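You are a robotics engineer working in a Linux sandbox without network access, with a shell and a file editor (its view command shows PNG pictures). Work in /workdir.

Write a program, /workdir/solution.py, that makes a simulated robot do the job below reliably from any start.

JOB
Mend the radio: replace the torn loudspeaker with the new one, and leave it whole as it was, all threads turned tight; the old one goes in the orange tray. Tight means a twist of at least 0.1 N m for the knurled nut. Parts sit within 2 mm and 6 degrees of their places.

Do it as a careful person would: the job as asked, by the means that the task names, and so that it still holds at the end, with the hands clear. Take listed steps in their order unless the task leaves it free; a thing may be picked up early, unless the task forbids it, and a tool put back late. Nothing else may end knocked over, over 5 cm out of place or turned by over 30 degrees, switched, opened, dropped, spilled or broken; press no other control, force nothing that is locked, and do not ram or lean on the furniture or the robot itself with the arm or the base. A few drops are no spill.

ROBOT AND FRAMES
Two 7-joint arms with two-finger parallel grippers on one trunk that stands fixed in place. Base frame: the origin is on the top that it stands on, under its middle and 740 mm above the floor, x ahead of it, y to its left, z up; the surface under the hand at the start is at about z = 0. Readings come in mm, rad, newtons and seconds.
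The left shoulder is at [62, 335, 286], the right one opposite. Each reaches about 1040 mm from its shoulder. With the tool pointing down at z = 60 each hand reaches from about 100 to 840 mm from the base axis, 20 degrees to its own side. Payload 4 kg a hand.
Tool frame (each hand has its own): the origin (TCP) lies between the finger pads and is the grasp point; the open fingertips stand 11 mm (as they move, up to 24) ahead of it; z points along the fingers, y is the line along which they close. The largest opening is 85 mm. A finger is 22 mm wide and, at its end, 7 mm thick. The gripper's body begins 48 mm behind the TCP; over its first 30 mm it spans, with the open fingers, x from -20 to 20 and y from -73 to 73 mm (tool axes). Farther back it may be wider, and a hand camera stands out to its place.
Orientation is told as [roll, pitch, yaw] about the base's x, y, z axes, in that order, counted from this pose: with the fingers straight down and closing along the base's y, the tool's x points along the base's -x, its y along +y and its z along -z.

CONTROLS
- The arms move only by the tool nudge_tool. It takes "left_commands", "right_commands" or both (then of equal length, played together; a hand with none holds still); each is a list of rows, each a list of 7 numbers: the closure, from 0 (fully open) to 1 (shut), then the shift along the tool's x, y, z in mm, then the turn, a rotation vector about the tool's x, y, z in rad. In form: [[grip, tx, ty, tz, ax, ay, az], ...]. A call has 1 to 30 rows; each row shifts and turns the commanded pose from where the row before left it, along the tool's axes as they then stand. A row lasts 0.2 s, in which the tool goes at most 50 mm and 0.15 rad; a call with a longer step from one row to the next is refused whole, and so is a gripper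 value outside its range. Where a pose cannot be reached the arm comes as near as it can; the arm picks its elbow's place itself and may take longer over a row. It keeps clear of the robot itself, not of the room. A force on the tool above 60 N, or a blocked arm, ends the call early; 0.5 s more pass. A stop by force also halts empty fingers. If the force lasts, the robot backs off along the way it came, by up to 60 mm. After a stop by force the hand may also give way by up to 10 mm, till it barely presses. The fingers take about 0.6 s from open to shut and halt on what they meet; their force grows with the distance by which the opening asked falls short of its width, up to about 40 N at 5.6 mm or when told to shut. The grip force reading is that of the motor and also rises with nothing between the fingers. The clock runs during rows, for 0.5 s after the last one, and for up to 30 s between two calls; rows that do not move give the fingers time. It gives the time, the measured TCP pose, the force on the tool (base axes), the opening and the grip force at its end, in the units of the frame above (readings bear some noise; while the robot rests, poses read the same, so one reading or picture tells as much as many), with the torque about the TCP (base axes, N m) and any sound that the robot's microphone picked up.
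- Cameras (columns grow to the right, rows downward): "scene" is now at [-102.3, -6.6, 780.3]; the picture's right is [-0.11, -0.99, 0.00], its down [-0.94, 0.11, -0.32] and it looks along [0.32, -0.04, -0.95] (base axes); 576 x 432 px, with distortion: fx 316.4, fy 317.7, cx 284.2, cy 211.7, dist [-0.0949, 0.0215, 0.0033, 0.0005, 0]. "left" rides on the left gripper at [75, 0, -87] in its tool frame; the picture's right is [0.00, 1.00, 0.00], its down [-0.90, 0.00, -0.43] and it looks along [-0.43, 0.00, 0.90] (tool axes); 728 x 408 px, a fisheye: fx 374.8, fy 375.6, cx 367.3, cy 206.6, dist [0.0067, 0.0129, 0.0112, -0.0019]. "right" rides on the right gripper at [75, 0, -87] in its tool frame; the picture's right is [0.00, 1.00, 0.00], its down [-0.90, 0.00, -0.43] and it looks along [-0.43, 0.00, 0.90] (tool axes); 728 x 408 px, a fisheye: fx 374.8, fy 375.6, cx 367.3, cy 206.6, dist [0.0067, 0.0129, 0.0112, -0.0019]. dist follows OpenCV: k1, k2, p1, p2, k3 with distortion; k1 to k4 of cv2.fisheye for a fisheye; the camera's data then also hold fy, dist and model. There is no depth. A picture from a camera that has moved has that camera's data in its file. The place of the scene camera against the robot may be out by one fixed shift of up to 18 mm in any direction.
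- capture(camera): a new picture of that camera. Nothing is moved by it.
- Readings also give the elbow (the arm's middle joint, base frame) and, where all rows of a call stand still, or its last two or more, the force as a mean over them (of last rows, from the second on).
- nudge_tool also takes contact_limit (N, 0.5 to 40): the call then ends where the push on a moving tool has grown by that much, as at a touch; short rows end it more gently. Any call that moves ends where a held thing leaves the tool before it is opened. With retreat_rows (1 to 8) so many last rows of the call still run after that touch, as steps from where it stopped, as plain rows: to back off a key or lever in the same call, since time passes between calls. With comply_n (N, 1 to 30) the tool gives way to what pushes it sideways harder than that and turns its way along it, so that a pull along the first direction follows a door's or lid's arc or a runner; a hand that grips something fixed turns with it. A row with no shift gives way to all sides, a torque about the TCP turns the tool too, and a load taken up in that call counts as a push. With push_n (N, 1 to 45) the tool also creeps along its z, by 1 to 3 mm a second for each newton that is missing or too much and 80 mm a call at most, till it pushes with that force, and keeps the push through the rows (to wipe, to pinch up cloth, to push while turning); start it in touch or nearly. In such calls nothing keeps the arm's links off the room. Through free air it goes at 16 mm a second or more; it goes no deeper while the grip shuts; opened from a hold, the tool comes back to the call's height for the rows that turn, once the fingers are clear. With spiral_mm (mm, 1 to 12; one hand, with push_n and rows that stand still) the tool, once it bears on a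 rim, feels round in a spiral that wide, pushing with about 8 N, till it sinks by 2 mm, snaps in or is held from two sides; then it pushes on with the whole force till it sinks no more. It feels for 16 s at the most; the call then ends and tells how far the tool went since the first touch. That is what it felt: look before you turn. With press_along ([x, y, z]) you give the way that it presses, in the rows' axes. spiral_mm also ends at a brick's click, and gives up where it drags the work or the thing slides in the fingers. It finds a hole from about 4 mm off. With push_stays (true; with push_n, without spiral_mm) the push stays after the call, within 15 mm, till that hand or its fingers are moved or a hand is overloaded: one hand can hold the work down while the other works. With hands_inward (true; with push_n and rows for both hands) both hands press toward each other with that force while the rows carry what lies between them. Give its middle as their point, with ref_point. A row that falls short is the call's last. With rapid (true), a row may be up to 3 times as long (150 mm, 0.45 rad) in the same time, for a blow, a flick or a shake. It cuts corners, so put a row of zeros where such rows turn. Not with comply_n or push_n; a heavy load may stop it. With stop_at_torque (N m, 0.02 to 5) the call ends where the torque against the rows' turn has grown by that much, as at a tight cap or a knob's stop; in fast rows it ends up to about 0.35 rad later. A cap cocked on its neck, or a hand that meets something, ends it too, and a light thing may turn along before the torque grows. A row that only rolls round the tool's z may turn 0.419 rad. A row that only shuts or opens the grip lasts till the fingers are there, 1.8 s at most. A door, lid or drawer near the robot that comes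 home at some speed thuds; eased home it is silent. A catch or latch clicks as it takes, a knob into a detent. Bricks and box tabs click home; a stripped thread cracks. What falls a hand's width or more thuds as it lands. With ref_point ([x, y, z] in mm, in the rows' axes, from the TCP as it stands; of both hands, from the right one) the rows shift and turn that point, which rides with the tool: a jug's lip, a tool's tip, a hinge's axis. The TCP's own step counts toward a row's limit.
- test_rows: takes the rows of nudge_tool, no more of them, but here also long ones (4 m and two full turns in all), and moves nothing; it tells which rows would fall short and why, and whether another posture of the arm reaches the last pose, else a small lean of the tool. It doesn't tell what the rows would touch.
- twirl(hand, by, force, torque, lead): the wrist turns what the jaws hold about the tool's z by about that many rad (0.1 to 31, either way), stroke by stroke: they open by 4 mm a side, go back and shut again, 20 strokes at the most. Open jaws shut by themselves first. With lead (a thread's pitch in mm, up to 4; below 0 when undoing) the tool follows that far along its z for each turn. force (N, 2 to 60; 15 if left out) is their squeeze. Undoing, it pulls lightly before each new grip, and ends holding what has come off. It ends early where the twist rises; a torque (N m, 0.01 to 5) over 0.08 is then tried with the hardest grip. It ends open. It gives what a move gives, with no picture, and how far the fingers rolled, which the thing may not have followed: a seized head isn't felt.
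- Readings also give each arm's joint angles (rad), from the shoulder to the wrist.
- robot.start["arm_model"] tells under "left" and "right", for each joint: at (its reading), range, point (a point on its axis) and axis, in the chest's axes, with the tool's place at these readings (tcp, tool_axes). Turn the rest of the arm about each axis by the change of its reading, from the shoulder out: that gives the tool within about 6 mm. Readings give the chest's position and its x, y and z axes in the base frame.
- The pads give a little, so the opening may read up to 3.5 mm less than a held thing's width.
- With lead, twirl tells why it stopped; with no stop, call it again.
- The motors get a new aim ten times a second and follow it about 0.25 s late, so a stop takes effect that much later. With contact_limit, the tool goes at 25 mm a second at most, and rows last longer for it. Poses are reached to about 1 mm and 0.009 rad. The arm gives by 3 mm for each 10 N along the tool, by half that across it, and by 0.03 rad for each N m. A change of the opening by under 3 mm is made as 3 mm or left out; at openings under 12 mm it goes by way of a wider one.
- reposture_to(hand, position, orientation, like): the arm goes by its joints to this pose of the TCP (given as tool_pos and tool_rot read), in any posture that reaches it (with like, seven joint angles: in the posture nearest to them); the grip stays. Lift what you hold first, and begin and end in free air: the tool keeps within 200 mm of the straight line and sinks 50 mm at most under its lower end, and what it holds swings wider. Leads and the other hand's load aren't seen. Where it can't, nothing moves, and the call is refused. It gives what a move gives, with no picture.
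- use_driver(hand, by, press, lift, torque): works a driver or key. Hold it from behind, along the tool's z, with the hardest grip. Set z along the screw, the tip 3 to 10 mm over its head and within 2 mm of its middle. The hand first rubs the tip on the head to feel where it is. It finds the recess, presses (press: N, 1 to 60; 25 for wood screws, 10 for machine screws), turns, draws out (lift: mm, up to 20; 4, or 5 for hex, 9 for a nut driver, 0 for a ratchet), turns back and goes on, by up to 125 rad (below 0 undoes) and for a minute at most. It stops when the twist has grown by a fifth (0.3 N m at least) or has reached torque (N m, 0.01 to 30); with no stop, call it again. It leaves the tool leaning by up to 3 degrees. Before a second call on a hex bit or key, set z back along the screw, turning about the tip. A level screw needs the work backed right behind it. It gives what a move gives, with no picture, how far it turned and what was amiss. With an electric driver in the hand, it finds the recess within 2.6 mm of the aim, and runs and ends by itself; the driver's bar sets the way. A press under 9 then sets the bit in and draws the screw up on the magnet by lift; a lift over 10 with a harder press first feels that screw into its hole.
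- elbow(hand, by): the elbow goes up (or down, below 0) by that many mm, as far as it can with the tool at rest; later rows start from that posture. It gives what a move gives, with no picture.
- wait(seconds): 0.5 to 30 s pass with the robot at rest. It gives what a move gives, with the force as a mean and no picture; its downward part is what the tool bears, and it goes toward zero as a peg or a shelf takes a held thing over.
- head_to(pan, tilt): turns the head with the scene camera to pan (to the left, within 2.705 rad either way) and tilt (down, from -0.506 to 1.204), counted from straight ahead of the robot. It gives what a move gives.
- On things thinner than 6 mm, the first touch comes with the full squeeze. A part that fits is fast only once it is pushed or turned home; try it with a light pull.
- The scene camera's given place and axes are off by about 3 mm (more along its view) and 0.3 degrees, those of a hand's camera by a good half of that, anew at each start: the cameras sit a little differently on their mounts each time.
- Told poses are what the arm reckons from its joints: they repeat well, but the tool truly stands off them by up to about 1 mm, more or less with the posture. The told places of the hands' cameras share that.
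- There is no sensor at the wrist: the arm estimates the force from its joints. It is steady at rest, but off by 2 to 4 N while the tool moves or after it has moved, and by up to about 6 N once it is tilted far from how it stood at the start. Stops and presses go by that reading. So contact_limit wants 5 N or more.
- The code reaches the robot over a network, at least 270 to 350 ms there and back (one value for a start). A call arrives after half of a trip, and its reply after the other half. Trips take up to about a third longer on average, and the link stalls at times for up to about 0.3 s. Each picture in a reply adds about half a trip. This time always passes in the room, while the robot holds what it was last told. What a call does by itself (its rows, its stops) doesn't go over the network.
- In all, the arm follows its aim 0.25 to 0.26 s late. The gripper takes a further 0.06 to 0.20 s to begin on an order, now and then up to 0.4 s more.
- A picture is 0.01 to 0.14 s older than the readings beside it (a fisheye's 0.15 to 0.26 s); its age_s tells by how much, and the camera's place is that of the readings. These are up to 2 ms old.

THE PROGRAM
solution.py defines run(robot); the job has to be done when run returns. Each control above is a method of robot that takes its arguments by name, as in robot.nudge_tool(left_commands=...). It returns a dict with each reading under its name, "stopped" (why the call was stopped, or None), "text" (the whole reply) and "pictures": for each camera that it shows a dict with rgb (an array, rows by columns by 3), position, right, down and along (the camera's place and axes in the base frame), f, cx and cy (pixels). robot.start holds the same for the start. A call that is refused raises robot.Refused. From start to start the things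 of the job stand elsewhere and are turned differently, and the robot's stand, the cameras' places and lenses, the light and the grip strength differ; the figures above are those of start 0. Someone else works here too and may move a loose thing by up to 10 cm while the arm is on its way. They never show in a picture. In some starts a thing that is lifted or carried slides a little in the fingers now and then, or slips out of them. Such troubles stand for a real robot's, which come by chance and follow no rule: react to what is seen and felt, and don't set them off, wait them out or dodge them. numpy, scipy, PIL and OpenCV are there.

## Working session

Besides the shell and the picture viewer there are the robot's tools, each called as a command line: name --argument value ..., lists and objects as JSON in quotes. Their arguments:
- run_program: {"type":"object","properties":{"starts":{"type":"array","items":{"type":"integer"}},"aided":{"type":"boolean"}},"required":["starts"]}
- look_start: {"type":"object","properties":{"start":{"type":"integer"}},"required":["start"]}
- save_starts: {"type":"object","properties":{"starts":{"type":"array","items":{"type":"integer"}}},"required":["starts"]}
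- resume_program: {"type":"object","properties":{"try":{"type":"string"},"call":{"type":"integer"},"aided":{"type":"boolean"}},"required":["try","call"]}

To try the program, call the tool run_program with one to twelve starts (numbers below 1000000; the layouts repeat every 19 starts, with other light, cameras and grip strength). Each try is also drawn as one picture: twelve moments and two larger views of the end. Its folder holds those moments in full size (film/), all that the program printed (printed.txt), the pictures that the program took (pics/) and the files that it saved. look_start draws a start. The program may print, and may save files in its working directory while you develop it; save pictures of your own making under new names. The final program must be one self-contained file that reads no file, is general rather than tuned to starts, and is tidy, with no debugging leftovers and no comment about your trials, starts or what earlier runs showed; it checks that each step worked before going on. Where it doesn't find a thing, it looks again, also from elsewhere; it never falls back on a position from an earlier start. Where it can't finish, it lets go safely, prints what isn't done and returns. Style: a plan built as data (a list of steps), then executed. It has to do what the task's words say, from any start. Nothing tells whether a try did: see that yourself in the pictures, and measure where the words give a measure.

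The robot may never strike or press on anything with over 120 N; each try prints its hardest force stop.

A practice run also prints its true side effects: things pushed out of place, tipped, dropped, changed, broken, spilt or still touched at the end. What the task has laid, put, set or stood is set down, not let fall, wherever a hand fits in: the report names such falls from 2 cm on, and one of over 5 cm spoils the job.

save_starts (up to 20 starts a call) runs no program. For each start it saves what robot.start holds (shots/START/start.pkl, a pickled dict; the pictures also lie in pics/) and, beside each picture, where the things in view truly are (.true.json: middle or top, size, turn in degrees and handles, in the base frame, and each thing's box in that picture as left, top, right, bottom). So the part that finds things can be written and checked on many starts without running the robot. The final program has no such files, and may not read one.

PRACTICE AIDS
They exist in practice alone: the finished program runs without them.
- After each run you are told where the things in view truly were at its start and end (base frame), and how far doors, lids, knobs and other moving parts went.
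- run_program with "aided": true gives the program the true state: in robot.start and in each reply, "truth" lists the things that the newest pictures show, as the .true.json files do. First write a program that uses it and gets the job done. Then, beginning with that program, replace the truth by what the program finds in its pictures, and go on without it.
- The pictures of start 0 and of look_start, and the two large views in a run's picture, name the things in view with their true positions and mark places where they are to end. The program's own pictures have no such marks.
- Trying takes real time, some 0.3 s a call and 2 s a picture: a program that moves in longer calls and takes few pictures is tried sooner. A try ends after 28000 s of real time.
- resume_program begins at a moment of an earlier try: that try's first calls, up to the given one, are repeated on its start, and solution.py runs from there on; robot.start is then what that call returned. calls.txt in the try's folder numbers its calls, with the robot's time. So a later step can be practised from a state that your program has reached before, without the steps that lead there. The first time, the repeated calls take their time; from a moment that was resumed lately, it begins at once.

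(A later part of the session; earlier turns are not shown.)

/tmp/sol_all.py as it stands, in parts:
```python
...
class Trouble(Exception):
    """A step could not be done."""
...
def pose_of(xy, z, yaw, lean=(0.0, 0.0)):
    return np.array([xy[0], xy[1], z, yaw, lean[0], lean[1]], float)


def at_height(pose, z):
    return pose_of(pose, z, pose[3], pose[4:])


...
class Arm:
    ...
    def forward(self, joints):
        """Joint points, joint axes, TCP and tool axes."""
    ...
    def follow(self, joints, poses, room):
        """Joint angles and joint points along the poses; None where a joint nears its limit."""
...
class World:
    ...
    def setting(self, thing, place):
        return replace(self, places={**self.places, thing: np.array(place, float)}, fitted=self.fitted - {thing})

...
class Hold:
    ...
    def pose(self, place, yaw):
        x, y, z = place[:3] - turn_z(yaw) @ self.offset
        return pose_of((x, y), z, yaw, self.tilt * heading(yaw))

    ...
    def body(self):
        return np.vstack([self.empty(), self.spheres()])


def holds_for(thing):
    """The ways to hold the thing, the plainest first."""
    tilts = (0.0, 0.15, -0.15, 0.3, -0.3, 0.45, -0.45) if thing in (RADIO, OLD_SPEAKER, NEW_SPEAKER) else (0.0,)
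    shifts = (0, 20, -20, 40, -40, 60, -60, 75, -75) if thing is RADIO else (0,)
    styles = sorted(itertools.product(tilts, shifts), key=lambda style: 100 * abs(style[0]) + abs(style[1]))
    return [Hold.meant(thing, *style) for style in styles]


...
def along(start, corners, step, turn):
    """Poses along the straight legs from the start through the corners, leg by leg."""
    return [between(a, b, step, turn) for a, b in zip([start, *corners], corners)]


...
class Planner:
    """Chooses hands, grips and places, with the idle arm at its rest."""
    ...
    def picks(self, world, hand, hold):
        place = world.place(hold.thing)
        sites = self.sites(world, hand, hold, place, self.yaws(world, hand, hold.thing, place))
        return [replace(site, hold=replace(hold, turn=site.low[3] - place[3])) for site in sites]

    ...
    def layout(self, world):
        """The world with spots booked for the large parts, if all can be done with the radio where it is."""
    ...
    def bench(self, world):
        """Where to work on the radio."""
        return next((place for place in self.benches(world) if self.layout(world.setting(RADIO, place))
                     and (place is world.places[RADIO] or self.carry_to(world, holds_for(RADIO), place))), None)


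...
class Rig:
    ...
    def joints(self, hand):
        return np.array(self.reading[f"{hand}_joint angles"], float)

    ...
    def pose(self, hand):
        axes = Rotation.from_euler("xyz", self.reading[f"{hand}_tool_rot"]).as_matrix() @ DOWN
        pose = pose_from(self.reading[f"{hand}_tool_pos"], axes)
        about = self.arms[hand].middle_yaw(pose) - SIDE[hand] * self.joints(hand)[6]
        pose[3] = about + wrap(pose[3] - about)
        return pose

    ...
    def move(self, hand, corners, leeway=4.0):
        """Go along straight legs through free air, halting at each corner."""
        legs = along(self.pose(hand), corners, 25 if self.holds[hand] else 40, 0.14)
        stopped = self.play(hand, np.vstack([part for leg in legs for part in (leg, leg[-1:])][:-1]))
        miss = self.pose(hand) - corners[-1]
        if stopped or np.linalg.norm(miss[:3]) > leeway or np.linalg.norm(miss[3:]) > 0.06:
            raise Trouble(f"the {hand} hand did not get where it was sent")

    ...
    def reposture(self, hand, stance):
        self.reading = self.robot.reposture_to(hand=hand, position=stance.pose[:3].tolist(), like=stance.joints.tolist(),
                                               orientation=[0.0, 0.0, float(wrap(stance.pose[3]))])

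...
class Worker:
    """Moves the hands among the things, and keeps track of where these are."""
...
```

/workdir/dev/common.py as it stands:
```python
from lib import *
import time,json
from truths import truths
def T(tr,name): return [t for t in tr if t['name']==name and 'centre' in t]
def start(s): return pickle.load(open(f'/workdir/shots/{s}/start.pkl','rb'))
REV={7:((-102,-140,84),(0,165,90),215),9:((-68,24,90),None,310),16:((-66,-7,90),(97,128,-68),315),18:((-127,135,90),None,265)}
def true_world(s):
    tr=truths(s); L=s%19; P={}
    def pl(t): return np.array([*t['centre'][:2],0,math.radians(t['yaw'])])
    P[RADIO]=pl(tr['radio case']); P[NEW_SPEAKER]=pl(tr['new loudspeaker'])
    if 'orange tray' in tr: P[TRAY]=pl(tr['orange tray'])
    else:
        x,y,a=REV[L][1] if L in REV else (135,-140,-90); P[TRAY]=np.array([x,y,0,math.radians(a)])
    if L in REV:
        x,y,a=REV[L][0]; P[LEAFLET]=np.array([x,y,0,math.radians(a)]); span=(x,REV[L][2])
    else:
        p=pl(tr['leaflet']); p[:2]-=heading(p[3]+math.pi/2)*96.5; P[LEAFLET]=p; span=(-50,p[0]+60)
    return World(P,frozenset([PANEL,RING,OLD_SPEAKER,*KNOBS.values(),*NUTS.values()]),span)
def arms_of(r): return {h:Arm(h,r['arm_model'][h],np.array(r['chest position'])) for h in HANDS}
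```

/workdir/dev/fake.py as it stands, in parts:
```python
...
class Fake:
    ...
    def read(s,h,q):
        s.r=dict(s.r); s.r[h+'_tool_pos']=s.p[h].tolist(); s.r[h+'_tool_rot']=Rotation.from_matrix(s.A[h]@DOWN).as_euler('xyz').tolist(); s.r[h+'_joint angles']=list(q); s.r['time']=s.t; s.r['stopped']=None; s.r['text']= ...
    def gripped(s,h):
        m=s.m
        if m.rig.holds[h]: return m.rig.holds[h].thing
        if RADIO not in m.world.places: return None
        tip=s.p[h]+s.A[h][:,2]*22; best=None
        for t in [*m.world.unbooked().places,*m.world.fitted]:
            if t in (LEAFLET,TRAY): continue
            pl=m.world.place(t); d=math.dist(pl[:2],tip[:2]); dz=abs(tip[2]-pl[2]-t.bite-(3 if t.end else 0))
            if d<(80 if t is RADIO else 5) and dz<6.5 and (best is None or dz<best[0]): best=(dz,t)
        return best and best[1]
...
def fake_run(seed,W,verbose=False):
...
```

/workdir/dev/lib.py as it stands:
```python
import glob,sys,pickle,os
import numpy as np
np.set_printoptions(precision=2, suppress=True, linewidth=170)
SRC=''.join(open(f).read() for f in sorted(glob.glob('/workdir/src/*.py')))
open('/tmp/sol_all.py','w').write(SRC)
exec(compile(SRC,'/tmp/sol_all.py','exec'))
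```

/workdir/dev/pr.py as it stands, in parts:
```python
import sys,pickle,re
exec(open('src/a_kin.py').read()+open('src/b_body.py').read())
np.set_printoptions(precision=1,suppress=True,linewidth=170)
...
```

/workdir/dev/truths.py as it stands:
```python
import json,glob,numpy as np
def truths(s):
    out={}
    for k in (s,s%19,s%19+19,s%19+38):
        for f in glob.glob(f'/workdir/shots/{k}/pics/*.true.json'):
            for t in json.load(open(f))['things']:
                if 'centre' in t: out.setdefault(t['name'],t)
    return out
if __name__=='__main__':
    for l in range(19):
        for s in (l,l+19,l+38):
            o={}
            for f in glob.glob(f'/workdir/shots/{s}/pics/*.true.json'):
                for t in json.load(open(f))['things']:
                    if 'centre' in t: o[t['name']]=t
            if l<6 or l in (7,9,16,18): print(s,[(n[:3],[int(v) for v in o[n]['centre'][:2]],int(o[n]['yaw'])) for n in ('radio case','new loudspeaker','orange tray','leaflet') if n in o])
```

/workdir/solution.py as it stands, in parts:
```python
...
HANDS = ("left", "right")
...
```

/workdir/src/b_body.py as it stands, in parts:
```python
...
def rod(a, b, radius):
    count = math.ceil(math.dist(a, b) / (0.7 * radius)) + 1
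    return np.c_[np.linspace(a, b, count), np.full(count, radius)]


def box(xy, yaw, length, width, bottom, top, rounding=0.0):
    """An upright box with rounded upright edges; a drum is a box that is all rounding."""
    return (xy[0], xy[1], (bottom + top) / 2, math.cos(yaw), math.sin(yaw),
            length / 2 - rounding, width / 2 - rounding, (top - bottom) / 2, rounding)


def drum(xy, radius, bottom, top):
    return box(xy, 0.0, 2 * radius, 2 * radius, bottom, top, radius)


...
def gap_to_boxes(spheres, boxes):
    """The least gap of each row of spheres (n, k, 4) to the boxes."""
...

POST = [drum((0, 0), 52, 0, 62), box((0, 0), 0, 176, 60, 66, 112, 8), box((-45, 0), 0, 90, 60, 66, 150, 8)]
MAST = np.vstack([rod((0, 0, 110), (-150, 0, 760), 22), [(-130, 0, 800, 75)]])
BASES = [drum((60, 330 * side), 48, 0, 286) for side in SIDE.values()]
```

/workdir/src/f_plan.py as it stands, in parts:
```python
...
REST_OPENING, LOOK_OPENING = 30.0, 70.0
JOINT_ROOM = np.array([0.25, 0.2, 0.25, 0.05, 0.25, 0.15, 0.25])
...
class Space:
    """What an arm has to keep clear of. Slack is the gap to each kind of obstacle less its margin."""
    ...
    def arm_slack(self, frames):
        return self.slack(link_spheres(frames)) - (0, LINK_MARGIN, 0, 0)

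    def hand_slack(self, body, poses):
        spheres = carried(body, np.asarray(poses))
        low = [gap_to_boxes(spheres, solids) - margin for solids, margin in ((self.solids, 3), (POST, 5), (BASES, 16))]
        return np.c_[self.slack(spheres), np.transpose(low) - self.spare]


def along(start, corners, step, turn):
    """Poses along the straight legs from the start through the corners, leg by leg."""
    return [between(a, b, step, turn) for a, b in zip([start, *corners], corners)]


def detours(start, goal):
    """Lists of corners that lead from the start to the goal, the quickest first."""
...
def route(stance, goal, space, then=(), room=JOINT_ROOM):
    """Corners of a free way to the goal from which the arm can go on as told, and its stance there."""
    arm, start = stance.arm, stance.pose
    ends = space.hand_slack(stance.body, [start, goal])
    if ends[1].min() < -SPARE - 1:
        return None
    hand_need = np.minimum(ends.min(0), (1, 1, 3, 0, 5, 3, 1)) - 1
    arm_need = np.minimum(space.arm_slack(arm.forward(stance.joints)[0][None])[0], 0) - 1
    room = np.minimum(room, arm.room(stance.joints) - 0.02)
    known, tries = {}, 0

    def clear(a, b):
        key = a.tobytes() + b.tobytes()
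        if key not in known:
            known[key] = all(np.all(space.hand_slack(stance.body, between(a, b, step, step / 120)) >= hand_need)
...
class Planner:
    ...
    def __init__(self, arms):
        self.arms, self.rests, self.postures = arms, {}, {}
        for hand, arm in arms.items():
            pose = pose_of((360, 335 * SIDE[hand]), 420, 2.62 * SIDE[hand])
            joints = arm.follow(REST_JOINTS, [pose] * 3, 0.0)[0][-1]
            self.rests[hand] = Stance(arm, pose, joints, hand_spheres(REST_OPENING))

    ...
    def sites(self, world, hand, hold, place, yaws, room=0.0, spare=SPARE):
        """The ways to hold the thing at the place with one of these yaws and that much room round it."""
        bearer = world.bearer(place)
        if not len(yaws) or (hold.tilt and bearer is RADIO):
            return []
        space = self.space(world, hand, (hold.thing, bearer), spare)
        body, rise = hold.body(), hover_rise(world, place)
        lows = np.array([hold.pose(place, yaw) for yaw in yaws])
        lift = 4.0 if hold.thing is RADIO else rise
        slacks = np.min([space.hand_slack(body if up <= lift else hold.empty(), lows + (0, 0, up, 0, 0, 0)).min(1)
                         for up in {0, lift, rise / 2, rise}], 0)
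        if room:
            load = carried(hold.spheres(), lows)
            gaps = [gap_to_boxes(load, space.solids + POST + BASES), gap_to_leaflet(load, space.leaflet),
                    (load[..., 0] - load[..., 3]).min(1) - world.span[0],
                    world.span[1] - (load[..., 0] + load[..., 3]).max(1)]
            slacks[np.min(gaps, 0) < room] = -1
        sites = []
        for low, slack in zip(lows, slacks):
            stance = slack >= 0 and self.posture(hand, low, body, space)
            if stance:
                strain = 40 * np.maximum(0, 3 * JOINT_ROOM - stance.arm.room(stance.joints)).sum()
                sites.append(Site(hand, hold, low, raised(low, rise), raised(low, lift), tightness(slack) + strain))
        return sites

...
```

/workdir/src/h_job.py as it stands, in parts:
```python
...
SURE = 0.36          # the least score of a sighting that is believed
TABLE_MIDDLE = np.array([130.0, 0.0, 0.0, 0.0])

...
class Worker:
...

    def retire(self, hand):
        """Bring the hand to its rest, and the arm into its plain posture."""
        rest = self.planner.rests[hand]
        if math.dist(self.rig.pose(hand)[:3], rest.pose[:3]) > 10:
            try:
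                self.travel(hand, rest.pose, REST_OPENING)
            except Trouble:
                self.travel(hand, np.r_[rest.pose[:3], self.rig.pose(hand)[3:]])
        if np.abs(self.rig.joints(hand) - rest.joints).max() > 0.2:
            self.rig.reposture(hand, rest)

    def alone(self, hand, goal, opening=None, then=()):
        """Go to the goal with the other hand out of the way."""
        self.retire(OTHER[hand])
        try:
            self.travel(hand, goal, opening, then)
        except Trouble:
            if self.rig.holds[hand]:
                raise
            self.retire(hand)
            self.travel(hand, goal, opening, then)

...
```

View /workdir/runs/023_start15/film.png

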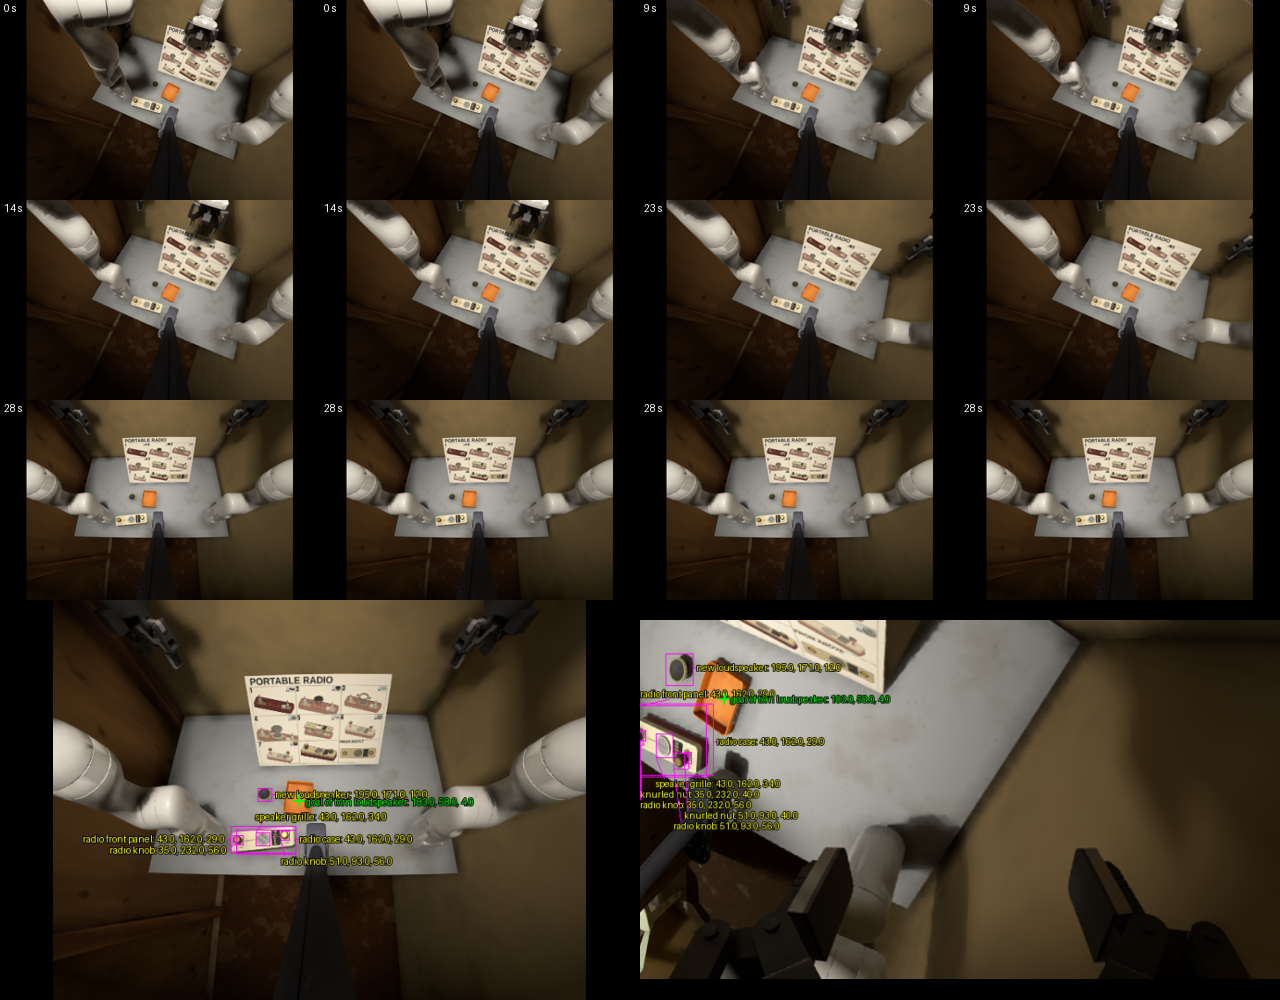

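```bash
cd /workdir; python3 - <<'E'
import re
p='src/f_plan.py'; s=open(p).read()
s=s.replace('''        return np.c_[self.slack(spheres), np.transpose(low) - self.spare]

''','''        return np.c_[self.slack(spheres), np.transpose(low) - self.spare]

    def lets_swing(self, start, goal):
        """Whether the arm can go by its joints from one stance to the other."""
        points, _, tcps, axes = zip(*map(start.arm.forward, np.linspace(start.joints, goal.joints, 20)))
        slack = np.c_[self.hand_slack(start.body, list(map(pose_from, tcps, axes))), self.arm_slack(np.array(points))]
        return bool(np.all(slack >= np.minimum(slack[[0, -1]].min(0) - 8, 30)))

''')
open(p,'w').write(s)
p='src/h_job.py'; s=open(p).read()
a=s.index('    def retire(self, hand):'); b=s.index('    def alone(')
s=s[:a]+'''    def retire(self, hand):
        """Bring the hand up into free air, and from there by the joints to its rest."""
        rig, rest = self.rig, self.planner.rests[hand]
        if np.abs(rig.joints(hand) - rest.joints).max() < 0.1:
            return
        rig.openings[hand] = REST_OPENING
        stance, space = rig.stance(hand), Space(self.world, rig.stance(OTHER[hand]))
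        for turned, share in itertools.product((0.0, 0.5, 1.0), (0.2, 0.5, 0.8, 1.0)):
            x, y, _, yaw = (stance.pose + (rest.pose - stance.pose) * (share, share, 0, turned, 0, 0))[:4]
            way = route(stance, pose_of((x, y), max(stance.pose[2], SWING_HEIGHT), yaw), space, (), 0.6 * JOINT_ROOM)
            if way and space.lets_swing(way[1], rest):
                rig.move(hand, way[0])
                return rig.reposture(hand, rest)
        raise Trouble(f"the {hand} hand finds no way to its rest")

'''+s[b:]
s=s.replace('''TABLE_MIDDLE =''','''SWING_HEIGHT = 360.0
TABLE_MIDDLE =''')
open(p,'w').write(s)
E
cd dev; python3 fake.py -v 0 2>&1 | tail -40
```

```text
   move the arms out of the way: sim 9 cpu 0.1 []
   find the radio, the tray and the new loudspeaker: sim 4 cpu 0.3 []
   set the radio where both hands can work on it: sim 0 cpu 4.2 []
   true up the left hand's camera: sim 16 cpu 0.1 []
   true up the right hand's camera: sim 16 cpu 0.1 []
   bring the new loudspeaker within reach: sim 0 cpu 0.1 []
   pull off the volume knob: sim 44 cpu 1.5 [array([115., -90.])]
   pull off the tuning knob: sim 45 cpu 0.6 [array([ -5., 105.])]
   unscrew the volume nut: sim 143 cpu 0.6 [array([  -5., -105.])]
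   unscrew the tuning nut: sim 141 cpu 0.7 [array([ 40., 150.])]
While trying to lift off the front panel: the fingers missed the front panel.
While trying to lift off the front panel: the fingers missed the front panel.
While trying to lift off the front panel: the fingers missed the front panel.
While trying to lift off the front panel: the fingers missed the front panel.
   lift off the front panel: sim 61 cpu 1.6 [array([ 190., -240.])]
0 FAIL lift off the front panel sim 479 calls 163 pics 15 cpu 10 {'room': 0.14, 'rep': 16.0}
```

```bash
cd /workdir/dev; python3 - <<'E'
s=open('fake.py').read()
s=s.replace("            if t in (LEAFLET,TRAY): continue\n","            if t in (LEAFLET,TRAY) or (t in m.world.fitted and ((t is RING and PANEL in m.world.fitted) or (t in (OLD_SPEAKER,NEW_SPEAKER) and RING in m.world.fitted))): continue\n")
open('fake.py','w').write(s)
E
python3 fake.py -v 0 2>&1 | tail -40
```

```text
   move the arms out of the way: sim 9 cpu 0.1 []
   find the radio, the tray and the new loudspeaker: sim 4 cpu 0.4 []
   set the radio where both hands can work on it: sim 0 cpu 4.4 []
   true up the left hand's camera: sim 16 cpu 0.2 []
   true up the right hand's camera: sim 16 cpu 0.1 []
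   bring the new loudspeaker within reach: sim 0 cpu 0.1 []
   pull off the volume knob: sim 44 cpu 1.5 [array([115., -90.])]
   pull off the tuning knob: sim 45 cpu 0.6 [array([ -5., 105.])]
   unscrew the volume nut: sim 143 cpu 0.6 [array([  -5., -105.])]
   unscrew the tuning nut: sim 141 cpu 0.7 [array([ 40., 150.])]
   lift off the front panel: sim 29 cpu 0.5 [array([ 190., -240.])]
   lift out the clamp ring with the grille: sim 29 cpu 0.7 [array([85., 90.])]
   lay the torn loudspeaker in the tray: sim 29 cpu 0.3 [array([  80., -190.])]
   seat the new loudspeaker: sim 29 cpu 0.3 []
   put back the clamp ring with the grille: sim 26 cpu 0.2 []
   put back the front panel: sim 32 cpu 0.3 []
   set the volume nut on its shaft: sim 23 cpu 0.5 []
   turn the volume nut tight: sim 122 cpu 0.3 []
While trying to set the tuning nut on its shaft: the left hand finds no way to its rest.
While trying to set the tuning nut on its shaft: the left hand finds no way to its rest.
While trying to set the tuning nut on its shaft: the left hand finds no way to its rest.
While trying to set the tuning nut on its shaft: the left hand finds no way to its rest.
   set the tuning nut on its shaft: sim 0 cpu 7.0 [array([ 40., 150.])]
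0 FAIL set the tuning nut on its shaft sim 737 calls 258 pics 25 cpu 19 {'room': 0.14, 'rep': 18.0}
```

```bash
cd /workdir/dev; cat > d2.py <<'E'
from fake import *
import fake, lib
g=lib.__dict__
orig=Worker.retire
def retire(s,hand):
    try: orig(s,hand)
    except Trouble:
        st=s.rig.stance(hand); o=s.rig.stance(OTHER[hand]); print(hand,st.pose,st.joints,'other',o.pose,o.joints)
        space=Space(s.world,o); print(space.hand_slack(st.body,[st.pose]),space.arm_slack(st.arm.forward(st.joints)[0][None]))
        rest=s.planner.rests[hand]
        for turned,share in itertools.product((0,0.5,1),(0.2,0.5,1)):
            x, y, _, yaw = (st.pose + (rest.pose - st.pose) * (share, share, 0, turned, 0, 0))[:4]
            goal=pose_of((x,y),360,yaw); way=route(st,goal,space,(),0.6*JOINT_ROOM)
            print(turned,share,goal,way and way[1].joints)
            if way:
                points, _, tcps, axes = zip(*map(st.arm.forward, np.linspace(way[1].joints, rest.joints, 20)))
                slack = np.c_[space.hand_slack(st.body, list(map(pose_from, tcps, axes))), space.arm_slack(np.array(points))]; print('    ',slack.min(0))
            else:
                legs=np.vstack(along(st.pose,[at_height(st.pose,200),goal],40,0.2)); f=st.arm.follow(st.joints,legs,-9)
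                print('  no:',space.hand_slack(st.body,legs).min(0),f and (f[0].min(0),f[0].max(0),space.arm_slack(f[1]).min(0)))
        sys.exit()
Worker.retire=retire
s=int(sys.argv[1]); print(fake_run(s,true_world(s),False))
E
python3 d2.py 0
```

```text
left [190.82  44.56  96.88   1.11  -0.    -0.  ] [ 0.29  0.81 -1.3   2.21  1.01  0.97 -0.18] other [ 360.   -335.    420.     -2.62   -0.     -0.  ] [-0.01 -0.03  0.01  1.53  0.    1.64  0.54]
[[109.47 246.25  60.12 215.61   8.    58.56 193.65]] [[172.6  277.25 169.95  37.98]]
0 0.2 [224.65 102.65 360.     1.11   0.     0.  ] None
  no: [117.24 234.03  77.64 181.77  41.25  72.93 179.65] (array([-0.29,  0.6 , -2.  ,  1.74,  0.54,  1.04, -0.1 ]), array([ 0.23,  0.76, -1.4 ,  2.16,  0.91,  1.67,  0.3 ]), array([180.3 , 277.89, 184.48, -37.29]))
0 0.5 [275.41 189.78 360.     1.11   0.     0.  ] None
  no: [117.24 234.03  77.64 131.02  41.25  72.93 153.23] (array([-0.59,  0.65, -2.16,  1.79,  0.6 ,  1.04, -0.1 ]), array([ 0.23,  0.76, -1.4 ,  2.16,  0.91,  1.78,  0.46]), array([ 180.3 ,  277.89,  184.48, -123.69]))
0 1 [360.   335.   360.     1.11   0.     0.  ] None
  no: [117.24 234.03  59.37  36.82  41.25  72.93 132.86] (array([-0.88,  0.67, -2.23,  1.7 ,  0.67,  1.04, -0.1 ]), array([ 0.23,  0.96, -1.4 ,  2.16,  0.91,  2.01,  0.82]), array([ 180.3 ,  277.89,  184.48, -228.99]))
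0.5 0.2 [224.65 102.65 360.     1.86   0.     0.  ] None
  no: [117.24 234.03  77.64 178.02  41.25  72.93 190.43] (array([-0.46,  0.42, -1.91,  1.74,  0.39,  1.04, -0.2 ]), array([ 0.23,  0.76, -1.4 ,  2.16,  0.91,  1.55,  0.03]), array([180.3 , 277.89, 184.48, -43.31]))
0.5 0.5 [275.41 189.78 360.     1.86   0.     0.  ] None
  no: [117.24 234.03  77.64 127.27  41.25  72.93 165.79] (array([-0.78,  0.56, -2.07,  1.79,  0.49,  1.04, -0.1 ]), array([ 0.23,  0.76, -1.4 ,  2.16,  0.91,  1.64,  0.03]), array([ 180.3 ,  277.89,  184.48, -122.65]))
0.5 1 [360.   335.   360.     1.86   0.     0.  ] None
  no: [117.24 234.03  59.86  34.53  41.25  72.93 139.15] (array([-1.04,  0.64, -2.08,  1.69,  0.62,  1.04, -0.1 ]), array([ 0.23,  0.79, -1.4 ,  2.16,  0.91,  1.83,  0.29]), array([ 180.3 ,  277.89,  184.48, -218.2 ]))
1 0.2 [224.65 102.65 360.     2.62   0.     0.  ] None
  no: [117.24 234.03  77.64 154.72  41.25  72.93 192.04] (array([-0.67,  0.25, -1.87,  1.74,  0.23,  1.04, -0.71]), array([ 0.23,  0.76, -1.4 ,  2.16,  0.91,  1.48,  0.03]), array([180.3 , 277.89, 184.48, -27.4 ]))
1 0.5 [275.41 189.78 360.     2.62   0.     0.  ] None
  no: [117.24 234.03  77.64 103.96  41.25  72.93 174.7 ] (array([-0.99,  0.41, -2.04,  1.79,  0.36,  1.04, -0.57]), array([ 0.23,  0.76, -1.4 ,  2.16,  0.91,  1.55,  0.03]), array([180.3 , 277.89, 184.48, -98.95]))
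1 1 [360.   335.   360.     2.62   0.     0.  ] None
  no: [117.24 234.03  60.48  19.37  41.25  72.93 150.97] (array([-1.19,  0.58, -2.  ,  1.69,  0.55,  1.04, -0.23]), array([ 0.23,  0.76, -1.4 ,  2.16,  0.91,  1.67,  0.03]), array([ 180.3 ,  277.89,  184.48, -179.18]))
```

```bash
cd /workdir; python3 - <<'E'
p='src/h_job.py'; s=open(p).read()
a=s.index('        for turned, share in itertools.product((0.0, 0.5'); b=s.index('            if way and space.lets_swing')
s=s[:a]+'''        for turned, z, share in itertools.product((0.0, 0.5, 1.0), SWING_HEIGHTS, (0.0, 0.25, 0.6)):
            x, y, _, yaw = (stance.pose + (rest.pose - stance.pose) * (share, share, 0, turned, 0, 0))[:4]
            way = route(stance, pose_of((x, y), max(stance.pose[2] + 5, z), yaw), space, (), 0.6 * JOINT_ROOM)
'''+s[b:]
s=s.replace("SWING_HEIGHT = 360.0","SWING_HEIGHTS = (240.0, 170.0, 320.0, 400.0)")
open(p,'w').write(s)
E
cd dev; (timeout 560 python3 fake.py 0 1 2 3 4 5 6 7 8 9 > /tmp/f1.txt 2>&1 &) ; timeout 560 python3 fake.py 10 11 12 13 14 15 16 17 18 > /tmp/f2.txt 2>&1; sleep 20; cat /tmp/f1.txt /tmp/f2.txt | uniq -c
```

```text
      1 0 ok  sim 961 calls 339 pics 32 cpu 14 {'room': 0.14, 'rep': 23.0}
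      1 1 ok  sim 1006 calls 358 pics 36 cpu 14 {'room': 0.08, 'rep': 23.0}
      1 2 ok  sim 999 calls 358 pics 36 cpu 12 {'room': 0.17, 'rep': 23.0}
      4 While trying to move the arms out of the way: the left hand finds no way to its rest.
      1 3 FAIL move the arms out of the way sim 3 calls 2 pics 0 cpu 0 {'room': 0.26}
      1 4 ok  sim 972 calls 356 pics 36 cpu 9 {'room': 0.08, 'rep': 21.0}
      1 5 ok  sim 1023 calls 362 pics 36 cpu 11 {'room': 0.08, 'rep': 26.0}
      4 While trying to move the arms out of the way: the left hand finds no way to its rest.
      1 6 FAIL move the arms out of the way sim 3 calls 2 pics 0 cpu 0 {'room': 0.38}
      1 7 ok  sim 989 calls 357 pics 36 cpu 13 {'room': 0.17, 'rep': 22.0}
      4 While trying to move the arms out of the way: the left hand finds no way to its rest.
      1 10 FAIL move the arms out of the way sim 3 calls 2 pics 0 cpu 0 {'room': 0.42}
      1 11 ok  sim 1008 calls 364 pics 37 cpu 11 {'room': 0.15, 'rep': 21.0}
      4 While trying to move the arms out of the way: the left hand finds no way to its rest.
      1 12 FAIL move the arms out of the way sim 3 calls 2 pics 0 cpu 0 {'room': 0.37}
      1 13 ok  sim 925 calls 338 pics 32 cpu 9 {'room': 0.1, 'rep': 20.0}
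      4 While trying to move the arms out of the way: the left hand finds no way to its rest.
      1 14 FAIL move the arms out of the way sim 3 calls 2 pics 0 cpu 0 {'room': 0.4}
      1 15 ok  sim 992 calls 357 pics 36 cpu 11 {'room': 0.04, 'rep': 21.0}
      1 16 ok  sim 964 calls 355 pics 36 cpu 12 {'room': 0.1, 'rep': 20.0}
      4 While trying to move the arms out of the way: the left hand finds no way to its rest.
      1 17 FAIL move the arms out of the way sim 3 calls 2 pics 0 cpu 0 {'room': 0.37}
      1 18 ok  sim 969 calls 354 pics 36 cpu 11 {'room': 0.07, 'rep': 19.0}
```

```bash
cd /workdir/dev; tail -2 /tmp/f1.txt; cat > d3.py <<'E'
from common import *
for s in range(0,57):
    r=start(s); A=arms_of(r); out=''
    for h in HANDS:
        q=np.array(r[h+'_joint angles']); pts=A[h].forward(q)[0]
        out+=f"{np.round(r[h+'_tool_pos'])} {np.round(r[h+'_tool_rot'],1)} q{q.round(1)} e{pts[3].round()} | "
    if s<19: print(s,out)
E
python3 d3.py
```

```text
6 FAIL move the arms out of the way sim 3 calls 2 pics 0 cpu 0 {'room': 0.38}
7 ok  sim 989 calls 357 pics 36 cpu 13 {'room': 0.17, 'rep': 22.0}
0 [375.  32. 337.] [0. 0. 0.] q[ 0.5  0.3 -0.4  1.4  0.1  1.4  2.3] e[182. 277. 685.] | [ 319. -199.  251.] [0. 0. 0.] q[ 0.   0.  -0.5  2.   0.   1.1  2.6] e[  77. -336.  706.] | 
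1 [430. 162. 327.] [ 0.  0. -0.] q[ 0.1  0.3 -0.5  1.5  0.1  1.4  2.6] e[170. 330. 692.] | [ 491. -234.  262.] [ 0. -0. -0.] q[-0.5  0.6 -1.1  1.5  0.5  1.3  2.4] e[ 263. -439.  638.] | 
2 [397. 232. 349.] [ 0. -0.  0.] q[-0.2  0.1 -0.6  1.6  0.1  1.4  2.8] e[107. 347. 704.] | [ 442. -125.  285.] [-0.  0.  0.] q[ 0.2  0.4 -0.4  1.5  0.1  1.3  2.5] e[ 201. -305.  682.] | 
3 [477. 407. 304.] [0. 0. 0.] q[ 0.3  0.3  0.6  1.5 -0.2  1.3 -2.8] e[189. 303. 686.] | [375. -36. 295.] [ 0. -0.  0.] q[ 0.7  0.3 -0.1  1.5  0.   1.3  2.4] e[ 165. -256.  687.] | 
4 [471. 272. 293.] [ 0. -0.  0.] q[-0.6  0.5 -1.2  1.6  0.5  1.4  2.5] e[222. 457. 653.] | [ 441. -131.  307.] [0. 0. 0.] q[ 0.   0.4 -0.6  1.5  0.2  1.4  2.5] e[ 208. -332.  680.] | 
5 [390. 243. 301.] [ 0.  0. -0.] q[-0.1  0.1 -0.4  1.8  0.1  1.3  2.8] e[107. 341. 704.] | [374. -44. 310.] [ 0. -0.  0.] q[ 0.6  0.3 -0.2  1.5  0.1  1.3  2.4] e[ 161. -266.  689.] | 
6 [435. 466. 302.] [0. 0. 0.] q[ 0.1  0.2  0.5  1.6 -0.1  1.3 -2.7] e[164. 330. 694.] | [374.  41. 257.] [0. 0. 0.] q[ 0.9  0.5 -0.   1.4  0.   1.3  2.3] e[ 186. -192.  663.] | 
7 [481. 254. 305.] [0. 0. 0.] q[-0.5  0.5 -1.   1.5  0.4  1.4  2.6] e[221. 424. 663.] | [ 429. -165.  320.] [ 0.  0. -0.] q[-0.1  0.3 -0.8  1.5  0.2  1.4  2.5] e[ 185. -355.  687.] | 
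8 [373.  44. 326.] [ 0.  0. -0.] q[ 0.7  0.3 -0.1  1.5  0.   1.4  2.4] e[155. 262. 690.] | [ 415. -350.  273.] [0. 0. 0.] q[-2.2 -0.8 -1.3  1.8 -0.7  1.6 -2.2] e[238. -90. 583.] | 
9 [430. 400. 340.] [0. 0. 0.] q[ 0.2  0.2  0.5  1.6 -0.1  1.4 -2.9] e[131. 320. 701.] | [374.  36. 340.] [0. 0. 0.] q[ 0.9  0.4  0.1  1.2 -0.   1.5  2.3] e[ 168. -200.  671.] | 
10 [477. 407. 338.] [0. 0. 0.] q[ 0.6  0.4  1.1  1.5 -0.4  1.5 -2.6] e[206. 248. 672.] | [376.  -6. 240.] [0. 0. 0.] q[ 0.8  0.4 -0.   1.6  0.   1.2  2.3] e[ 179. -218.  673.] | 
11 [437. 324. 320.] [ 0. -0. -0.] q[-0.7  0.3 -1.   1.6  0.2  1.4  2.9] e[140. 412. 691.] | [376. -21. 303.] [ 0. -0.  0.] q[ 0.7  0.3 -0.   1.5  0.   1.3  2.4] e[ 163. -242.  684.] | 
12 [304. 450. 271.] [0. 0. 0.] q[-0.4 -0.   0.1  2.   0.   1.2 -2.7] e[ 43. 329. 706.] | [374.  40. 320.] [0. 0. 0.] q[ 0.9  0.4 -0.   1.3  0.   1.4  2.3] e[ 177. -203.  670.] | 
13 [421. 185. 332.] [0. 0. 0.] q[ 0.   0.2 -0.4  1.6  0.1  1.4  2.7] e[150. 334. 697.] | [ 447. -108.  294.] [0. 0. 0.] q[ 0.1  0.4 -0.6  1.5  0.2  1.3  2.4] e[ 222. -316.  674.] | 
14 [420. 476. 281.] [0. 0. 0.] q[ 0.5  0.4  1.2  1.7 -0.4  1.3 -2.4] e[203. 265. 676.] | [373.  51. 249.] [0. 0. 0.] q[ 0.9  0.5 -0.   1.4  0.   1.2  2.3] e[ 189. -183.  659.] | 
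15 [255. 383. 329.] [0. 0. 0.] q[-1.4 -0.4 -0.7  2.  -0.2  1.5 -2.4] e[ 23. 174. 675.] | [376.  17. 299.] [0. 0. 0.] q[ 0.8  0.4  0.   1.4 -0.   1.4  2.3] e[ 172. -213.  674.] | 
16 [438. 142. 336.] [-0.  0.  0.] q[ 0.1  0.3 -0.5  1.4  0.2  1.4  2.5] e[186. 327. 687.] | [ 448. -308.  271.] [ 0.  0. -0.] q[-0.7  0.4 -1.   1.7  0.3  1.2  2.7] e[ 175. -431.  678.] | 
17 [483. 366. 283.] [0. 0. 0.] q[ 0.7  0.5  1.3  1.6 -0.5  1.4 -2.5] e[226. 194. 648.] | [454. -77. 338.] [0. 0. 0.] q[ 0.4  0.4 -0.3  1.3  0.1  1.5  2.5] e[ 213. -277.  674.] | 
18 [235. 293. 284.] [0. 0. 0.] q[-1.4 -0.6 -0.8  2.1 -0.4  1.5 -2.4] e[  6.  80. 620.] | [375.  31. 340.] [0. 0. 0.] q[ 0.9  0.4  0.   1.2 -0.   1.5  2.3] e[ 173. -209.  673.] | 
```

```bash
cd /workdir; pkill -f fake.py; tail -3 /tmp/f1.txt; python3 - <<'E'
p='src/h_job.py'; s=open(p).read()
a=s.index('        for turned, z, share in'); b=s.index('            way = route(stance, pose_of((x, y), max(')
s=s[:a]+'''        inward = rest.pose - (30, 50 * SIDE[hand], 0, 0, 0, 0) - stance.pose
        for turned, z, share in itertools.product((0.0, 0.5, 1.0), SWING_HEIGHTS, (0.0, 0.25, 0.6, 1.0)):
            x, y, _, yaw = (stance.pose + inward * (share, share, 0, turned, 0, 0))[:4]
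'''+s[b:]
open(p,'w').write(s)
E
cd dev; (timeout 200 python3 fake.py 3 6 9 10 > /tmp/f1.txt 2>&1 &) ; timeout 200 python3 fake.py 12 14 17 > /tmp/f2.txt 2>&1;  timeout 100 python3 fake.py -v 8 | head -20; cat /tmp/f1.txt /tmp/f2.txt | uniq -c
```

```text
While trying to move the arms out of the way: the left hand finds no way to its rest.
While trying to move the arms out of the way: the left hand finds no way to its rest.
9 FAIL move the arms out of the way sim 2 calls 2 pics 0 cpu 0 {'room': 0.19}
   move the arms out of the way: sim 9 cpu 0.0 []
   find the radio, the tray and the new loudspeaker: sim 4 cpu 0.3 []
   set the radio where both hands can work on it: sim 0 cpu 2.2 []
   true up the left hand's camera: sim 15 cpu 0.2 []
   true up the right hand's camera: sim 15 cpu 0.1 []
   bring the new loudspeaker within reach: sim 0 cpu 0.1 []
   pull off the volume knob: sim 41 cpu 0.5 [array([219., 120.])]
   pull off the tuning knob: sim 42 cpu 0.3 [array([129., -75.])]
   unscrew the volume nut: sim 140 cpu 0.6 [array([234.,  45.])]
   unscrew the tuning nut: sim 142 cpu 0.5 [array([159., 120.])]
While trying to lift off the front panel: the right hand finds no way to its rest.
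While trying to lift off the front panel: the right hand finds no way to its rest.
While trying to lift off the front panel: the right hand finds no way to its rest.
While trying to lift off the front panel: the right hand finds no way to its rest.
   lift off the front panel: sim 0 cpu 17.6 [array([ 39., 135.])]
8 FAIL lift off the front panel sim 407 calls 141 pics 11 cpu 22 {'room': 0.09, 'rep': 12.0}
      1 3 ok  sim 988 calls 356 pics 36 cpu 15 {'room': 0.06, 'rep': 19.0}
      1 6 ok  sim 986 calls 358 pics 36 cpu 13 {'room': 0.1, 'rep': 23.0}
      1 9 ok  sim 996 calls 359 pics 36 cpu 13 {'room': 0.09, 'rep': 24.0}
      4 While trying to bring the new loudspeaker within reach: no hand can carry the new loudspeaker from where it is.
      1 12 FAIL bring the new loudspeaker within reach sim 70 calls 23 pics 9 cpu 4 {'room': 0.31, 'rep': 5.0}
      1 14 ok  sim 975 calls 356 pics 36 cpu 14 {'room': 0.08, 'rep': 21.0}
      1 17 ok  sim 978 calls 358 pics 36 cpu 10 {'room': 0.08, 'rep': 23.0}
```

```bash
cd /workdir/dev; python3 - <<'E'
s=open('d2.py').read()
s=s.replace("itertools.product((0,0.5,1),(0.2,0.5,1))","itertools.product((0,1),(0,0.5))").replace("pose_of((x,y),360,yaw)","pose_of((x,y),240,yaw)")
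open('d2.py','w').write(s)
E
python3 d2.py 8; cat /tmp/f1.txt | tail -2; python3 - <<'E'
from common import *
W=true_world(12); print({t.name:p for t,p in W.places.items()},W.span)
E
```

```text
right [159.48 120.    65.88  -1.57  -0.    -0.  ] [ 0.66  1.22 -1.41  1.75  1.25  1.36 -0.78] other [360.   335.   420.     2.62  -0.    -0.  ] [-0.01 -0.03  0.01  1.53  0.    1.64  0.54]
[[107.87  95.38  81.69 204.    25.54  70.45  78.29]] [[162.51 112.27  91.6   38.8 ]]
0 0 [159.48 120.   240.    -1.57   0.     0.  ] [ 0.64  0.98 -1.61  1.52  0.98  1.63 -0.62]
     [136.34  79.75  28.35  -5.89 148.77 139.33  89.3  197.32 114.87 160.41  11.37]
0 0.5 [ 259.74 -107.5   240.     -1.57    0.      0.  ] None
  no: [112.8   79.08  84.18 141.51  44.82  77.55  78.29] (array([-0.11,  0.97, -1.99,  1.59,  0.88,  1.4 , -0.75]), array([ 0.65,  1.17, -1.46,  2.  ,  1.19,  1.65, -0.47]), array([169.09, 112.82, 109.03, -10.84]))
1 0 [159.48 120.   240.    -2.62   0.     0.  ] [ 0.64  0.86 -1.45  1.52  0.86  1.51 -1.57]
     [145.58 101.18  30.74  -9.44 152.92 142.42 100.35 197.35 114.97 193.87  15.36]
1 0.5 [ 259.74 -107.5   240.     -2.62    0.      0.  ] None
  no: [112.8   79.08  85.33 119.63  44.82  77.55  78.29] (array([-0.23,  0.78, -1.82,  1.59,  0.76,  1.4 , -1.3 ]), array([ 0.65,  1.17, -1.46,  2.  ,  1.19,  1.56, -0.66]), array([169.09, 112.82, 109.03, -35.57]))
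6 ok  sim 986 calls 358 pics 36 cpu 13 {'room': 0.1, 'rep': 23.0}
9 ok  sim 996 calls 359 pics 36 cpu 13 {'room': 0.09, 'rep': 24.0}
{'radio': array([189.  , 172.  ,   0.  ,  -1.94]), 'new loudspeaker': array([ 67.  , 242.  ,   0.  ,  -1.47]), 'orange tray': array([157.  , -85.  ,   0.  ,  -0.47]), 'leaflet': array([300.44, -45.43,   0.  ,  -1.43])} (-50, np.float64(360.43913136643846))
```

```bash
cd /workdir/dev; cat > d4.py <<'E'
from common import *
s=int(sys.argv[1]); r=start(s); P=Planner(arms_of(r)); W=true_world(s)
b=P.bench(W); print(b); W=P.layout(W.setting(RADIO,b)); print({t.name:p for t,p in W.places.items()})
pl=W.places[NEW_SPEAKER]
for hold in holds_for(NEW_SPEAKER):
    sp=P.space(W,'right',(NEW_SPEAKER,))
    yaws=P.yaws(W,'right',NEW_SPEAKER,pl); lows=np.array([hold.pose(pl,y) for y in yaws]); sl=np.minimum(sp.hand_slack(hold.body(),lows),sp.hand_slack(hold.body(),lows+(0,0,40,0,0,0)))
    i=sl.min(1).argmax(); print(hold.tilt,yaws[i],sl[i],(sl.min(1)>0).sum(),len(P.picks(W,'right',hold)))
    for low,k in zip(lows,sl):
        if k.min()>0:
            rest=P.rests['right']; way=np.vstack(along(rest.pose,[at_height(low,260),low],80,0.4)); f=rest.arm.follow(rest.joints,way,-9)
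            print('    ',low[3].round(2),f and (f[0][-1],sp.arm_slack(f[1][-1:])))
E
python3 d4.py 12
```

```text
[214.    60.     0.    -1.57]
{'radio': array([214.  ,  60.  ,   0.  ,  -1.57]), 'new loudspeaker': array([ 67.  , 242.  ,   0.  ,  -1.47]), 'orange tray': array([157.  , -85.  ,   0.  ,  -0.47]), 'leaflet': array([300.44, -45.43,   0.  ,  -1.43]), 'front panel': array([115.  , 105.  ,   0.  ,  -1.31]), 'clamp ring with the grille': array([220.  , 225.  ,   0.  ,  -1.57])}
0.0 0.8901179185171024 [121.07 -19.31 157.97 127.12  11.72 119.87 -22.44] 0 0
0.15 -2.7750735106709854 [142.27 -20.15 173.47 115.48   8.81 127.2  -37.89] 0 0
-0.15 0.8901179185171024 [106.51   7.63 160.96 136.36  10.71 101.34 -12.5 ] 0 0
0.3 -0.6806784082777924 [132.58  -8.24 156.67 132.35  16.19 117.5  -22.45] 0 0
-0.3 1.4137166941154007 [ 80.48  42.93 152.22 155.34  17.07  71.29  -3.61] 0 0
0.45 -2.5132741228718363 [ 80.06   7.79 170.92 100.59   7.16 112.97 -11.17] 0 0
-0.45 1.4137166941154007 [ 56.69  63.38 149.32 155.34  17.07  53.    -3.61] 0 0
```

```bash
cd /workdir; python3 - <<'E'
import re
p='src/b_body.py'; s=open(p).read()
a=s.index('POST = ['); 
s=s[:a]+'''MAST = np.vstack([rod((0, 0, 110), (-150, 0, 760), 22), [(-130, 0, 800, 75)]])
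STAND = [drum((0, 0), 52, 0, 62), box((0, 0), 0, 176, 60, 66, 112, 8), box((-45, 0), 0, 90, 60, 66, 150, 8),
         *[drum((60, 330 * side), radius, z, 286) for side in SIDE.values() for radius, z in ((48, 0), (58, 85))]]
'''
open(p,'w').write(s)
for p in ('src/f_plan.py','src/g_rig.py','src/h_job.py'):
    s=open(p).read()
    s=s.replace('POST + BASES','STAND')
    s=s.replace('''        low = [gap_to_boxes(spheres, solids) - margin for solids, margin in ((self.solids, 3), (POST, 5), (BASES, 16))]
''','''        low = gap_to_boxes(spheres, self.solids) - 3, gap_to_boxes(spheres, STAND) - 5
''')
    s=s.replace('(1, 1, 3, 0, 5, 3, 1)) - 1','(1, 1, 3, 0, 5, 3)) - 1')
    s=s.replace("pose_of((360, 335 * SIDE[hand]), 420","pose_of((360, 320 * SIDE[hand]), 420")
    s=s.replace("np.minimum(slack[[0, -1]].min(0) - 8, 30)))","np.minimum(slack[[0, -1]].min(0) - 8, (30, 30, 30, -5, 30, 30, 20, 20, 30, -5))))")
    s=s.replace("(30, 50 * SIDE[hand], 0","(30, 40 * SIDE[hand], 0")
    open(p,'w').write(s)
E
grep -n "POST\|BASES" src/*.py; cd dev; (timeout 560 python3 fake.py 0 1 2 3 4 5 6 7 8 9 > /tmp/f1.txt 2>&1 &) ; timeout 560 python3 fake.py 10 11 12 13 14 15 16 17 18 > /tmp/f2.txt 2>&1; sleep 25; cat /tmp/f1.txt /tmp/f2.txt | uniq -c
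```

```text
      1 0 ok  sim 953 calls 339 pics 32 cpu 15 {'room': 0.14, 'rep': 23.0}
      1 1 ok  sim 1003 calls 358 pics 36 cpu 12 {'room': 0.08, 'rep': 23.0}
      1 2 ok  sim 995 calls 358 pics 36 cpu 12 {'room': 0.18, 'rep': 23.0}
      1 3 ok  sim 965 calls 356 pics 36 cpu 9 {'room': 0.06, 'rep': 19.0}
      1 4 ok  sim 961 calls 356 pics 36 cpu 10 {'room': 0.08, 'rep': 21.0}
      1 5 ok  sim 999 calls 360 pics 36 cpu 12 {'room': 0.08, 'rep': 24.0}
      1 6 ok  sim 976 calls 358 pics 36 cpu 11 {'room': 0.1, 'rep': 23.0}
      1 7 ok  sim 984 calls 357 pics 36 cpu 11 {'room': 0.17, 'rep': 22.0}
      1 8 ok  sim 947 calls 340 pics 32 cpu 10 {'room': 0.09, 'rep': 23.0}
      1 9 ok  sim 971 calls 359 pics 36 cpu 13 {'room': 0.08, 'rep': 24.0}
      4 While trying to set the tuning nut on its shaft: no hand can carry the tuning nut from where it is.
      1 10 FAIL set the tuning nut on its shaft sim 788 calls 278 pics 28 cpu 31 {'room': 0.06, 'rep': 19.0}
      1 11 ok  sim 1006 calls 364 pics 37 cpu 11 {'room': 0.08, 'rep': 21.0}
      4 While trying to set the tuning nut on its shaft: the left hand finds no way to its rest.
      1 12 FAIL set the tuning nut on its shaft sim 752 calls 275 pics 28 cpu 32 {'room': 0.07, 'rep': 16.0}
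      1 13 ok  sim 924 calls 338 pics 32 cpu 9 {'room': 0.1, 'rep': 20.0}
      1 14 ok  sim 979 calls 358 pics 36 cpu 11 {'room': 0.08, 'rep': 23.0}
      1 15 ok  sim 988 calls 358 pics 36 cpu 11 {'room': 0.05, 'rep': 22.0}
      1 While trying to press on the volume knob: the left hand cannot bring the volume knob to its place.
      1 16 ok  sim 993 calls 369 pics 37 cpu 13 {'room': 0.09, 'rep': 24.0}
      1 17 ok  sim 975 calls 358 pics 36 cpu 12 {'room': 0.08, 'rep': 23.0}
      1 18 ok  sim 958 calls 354 pics 36 cpu 10 {'room': 0.08, 'rep': 19.0}
```

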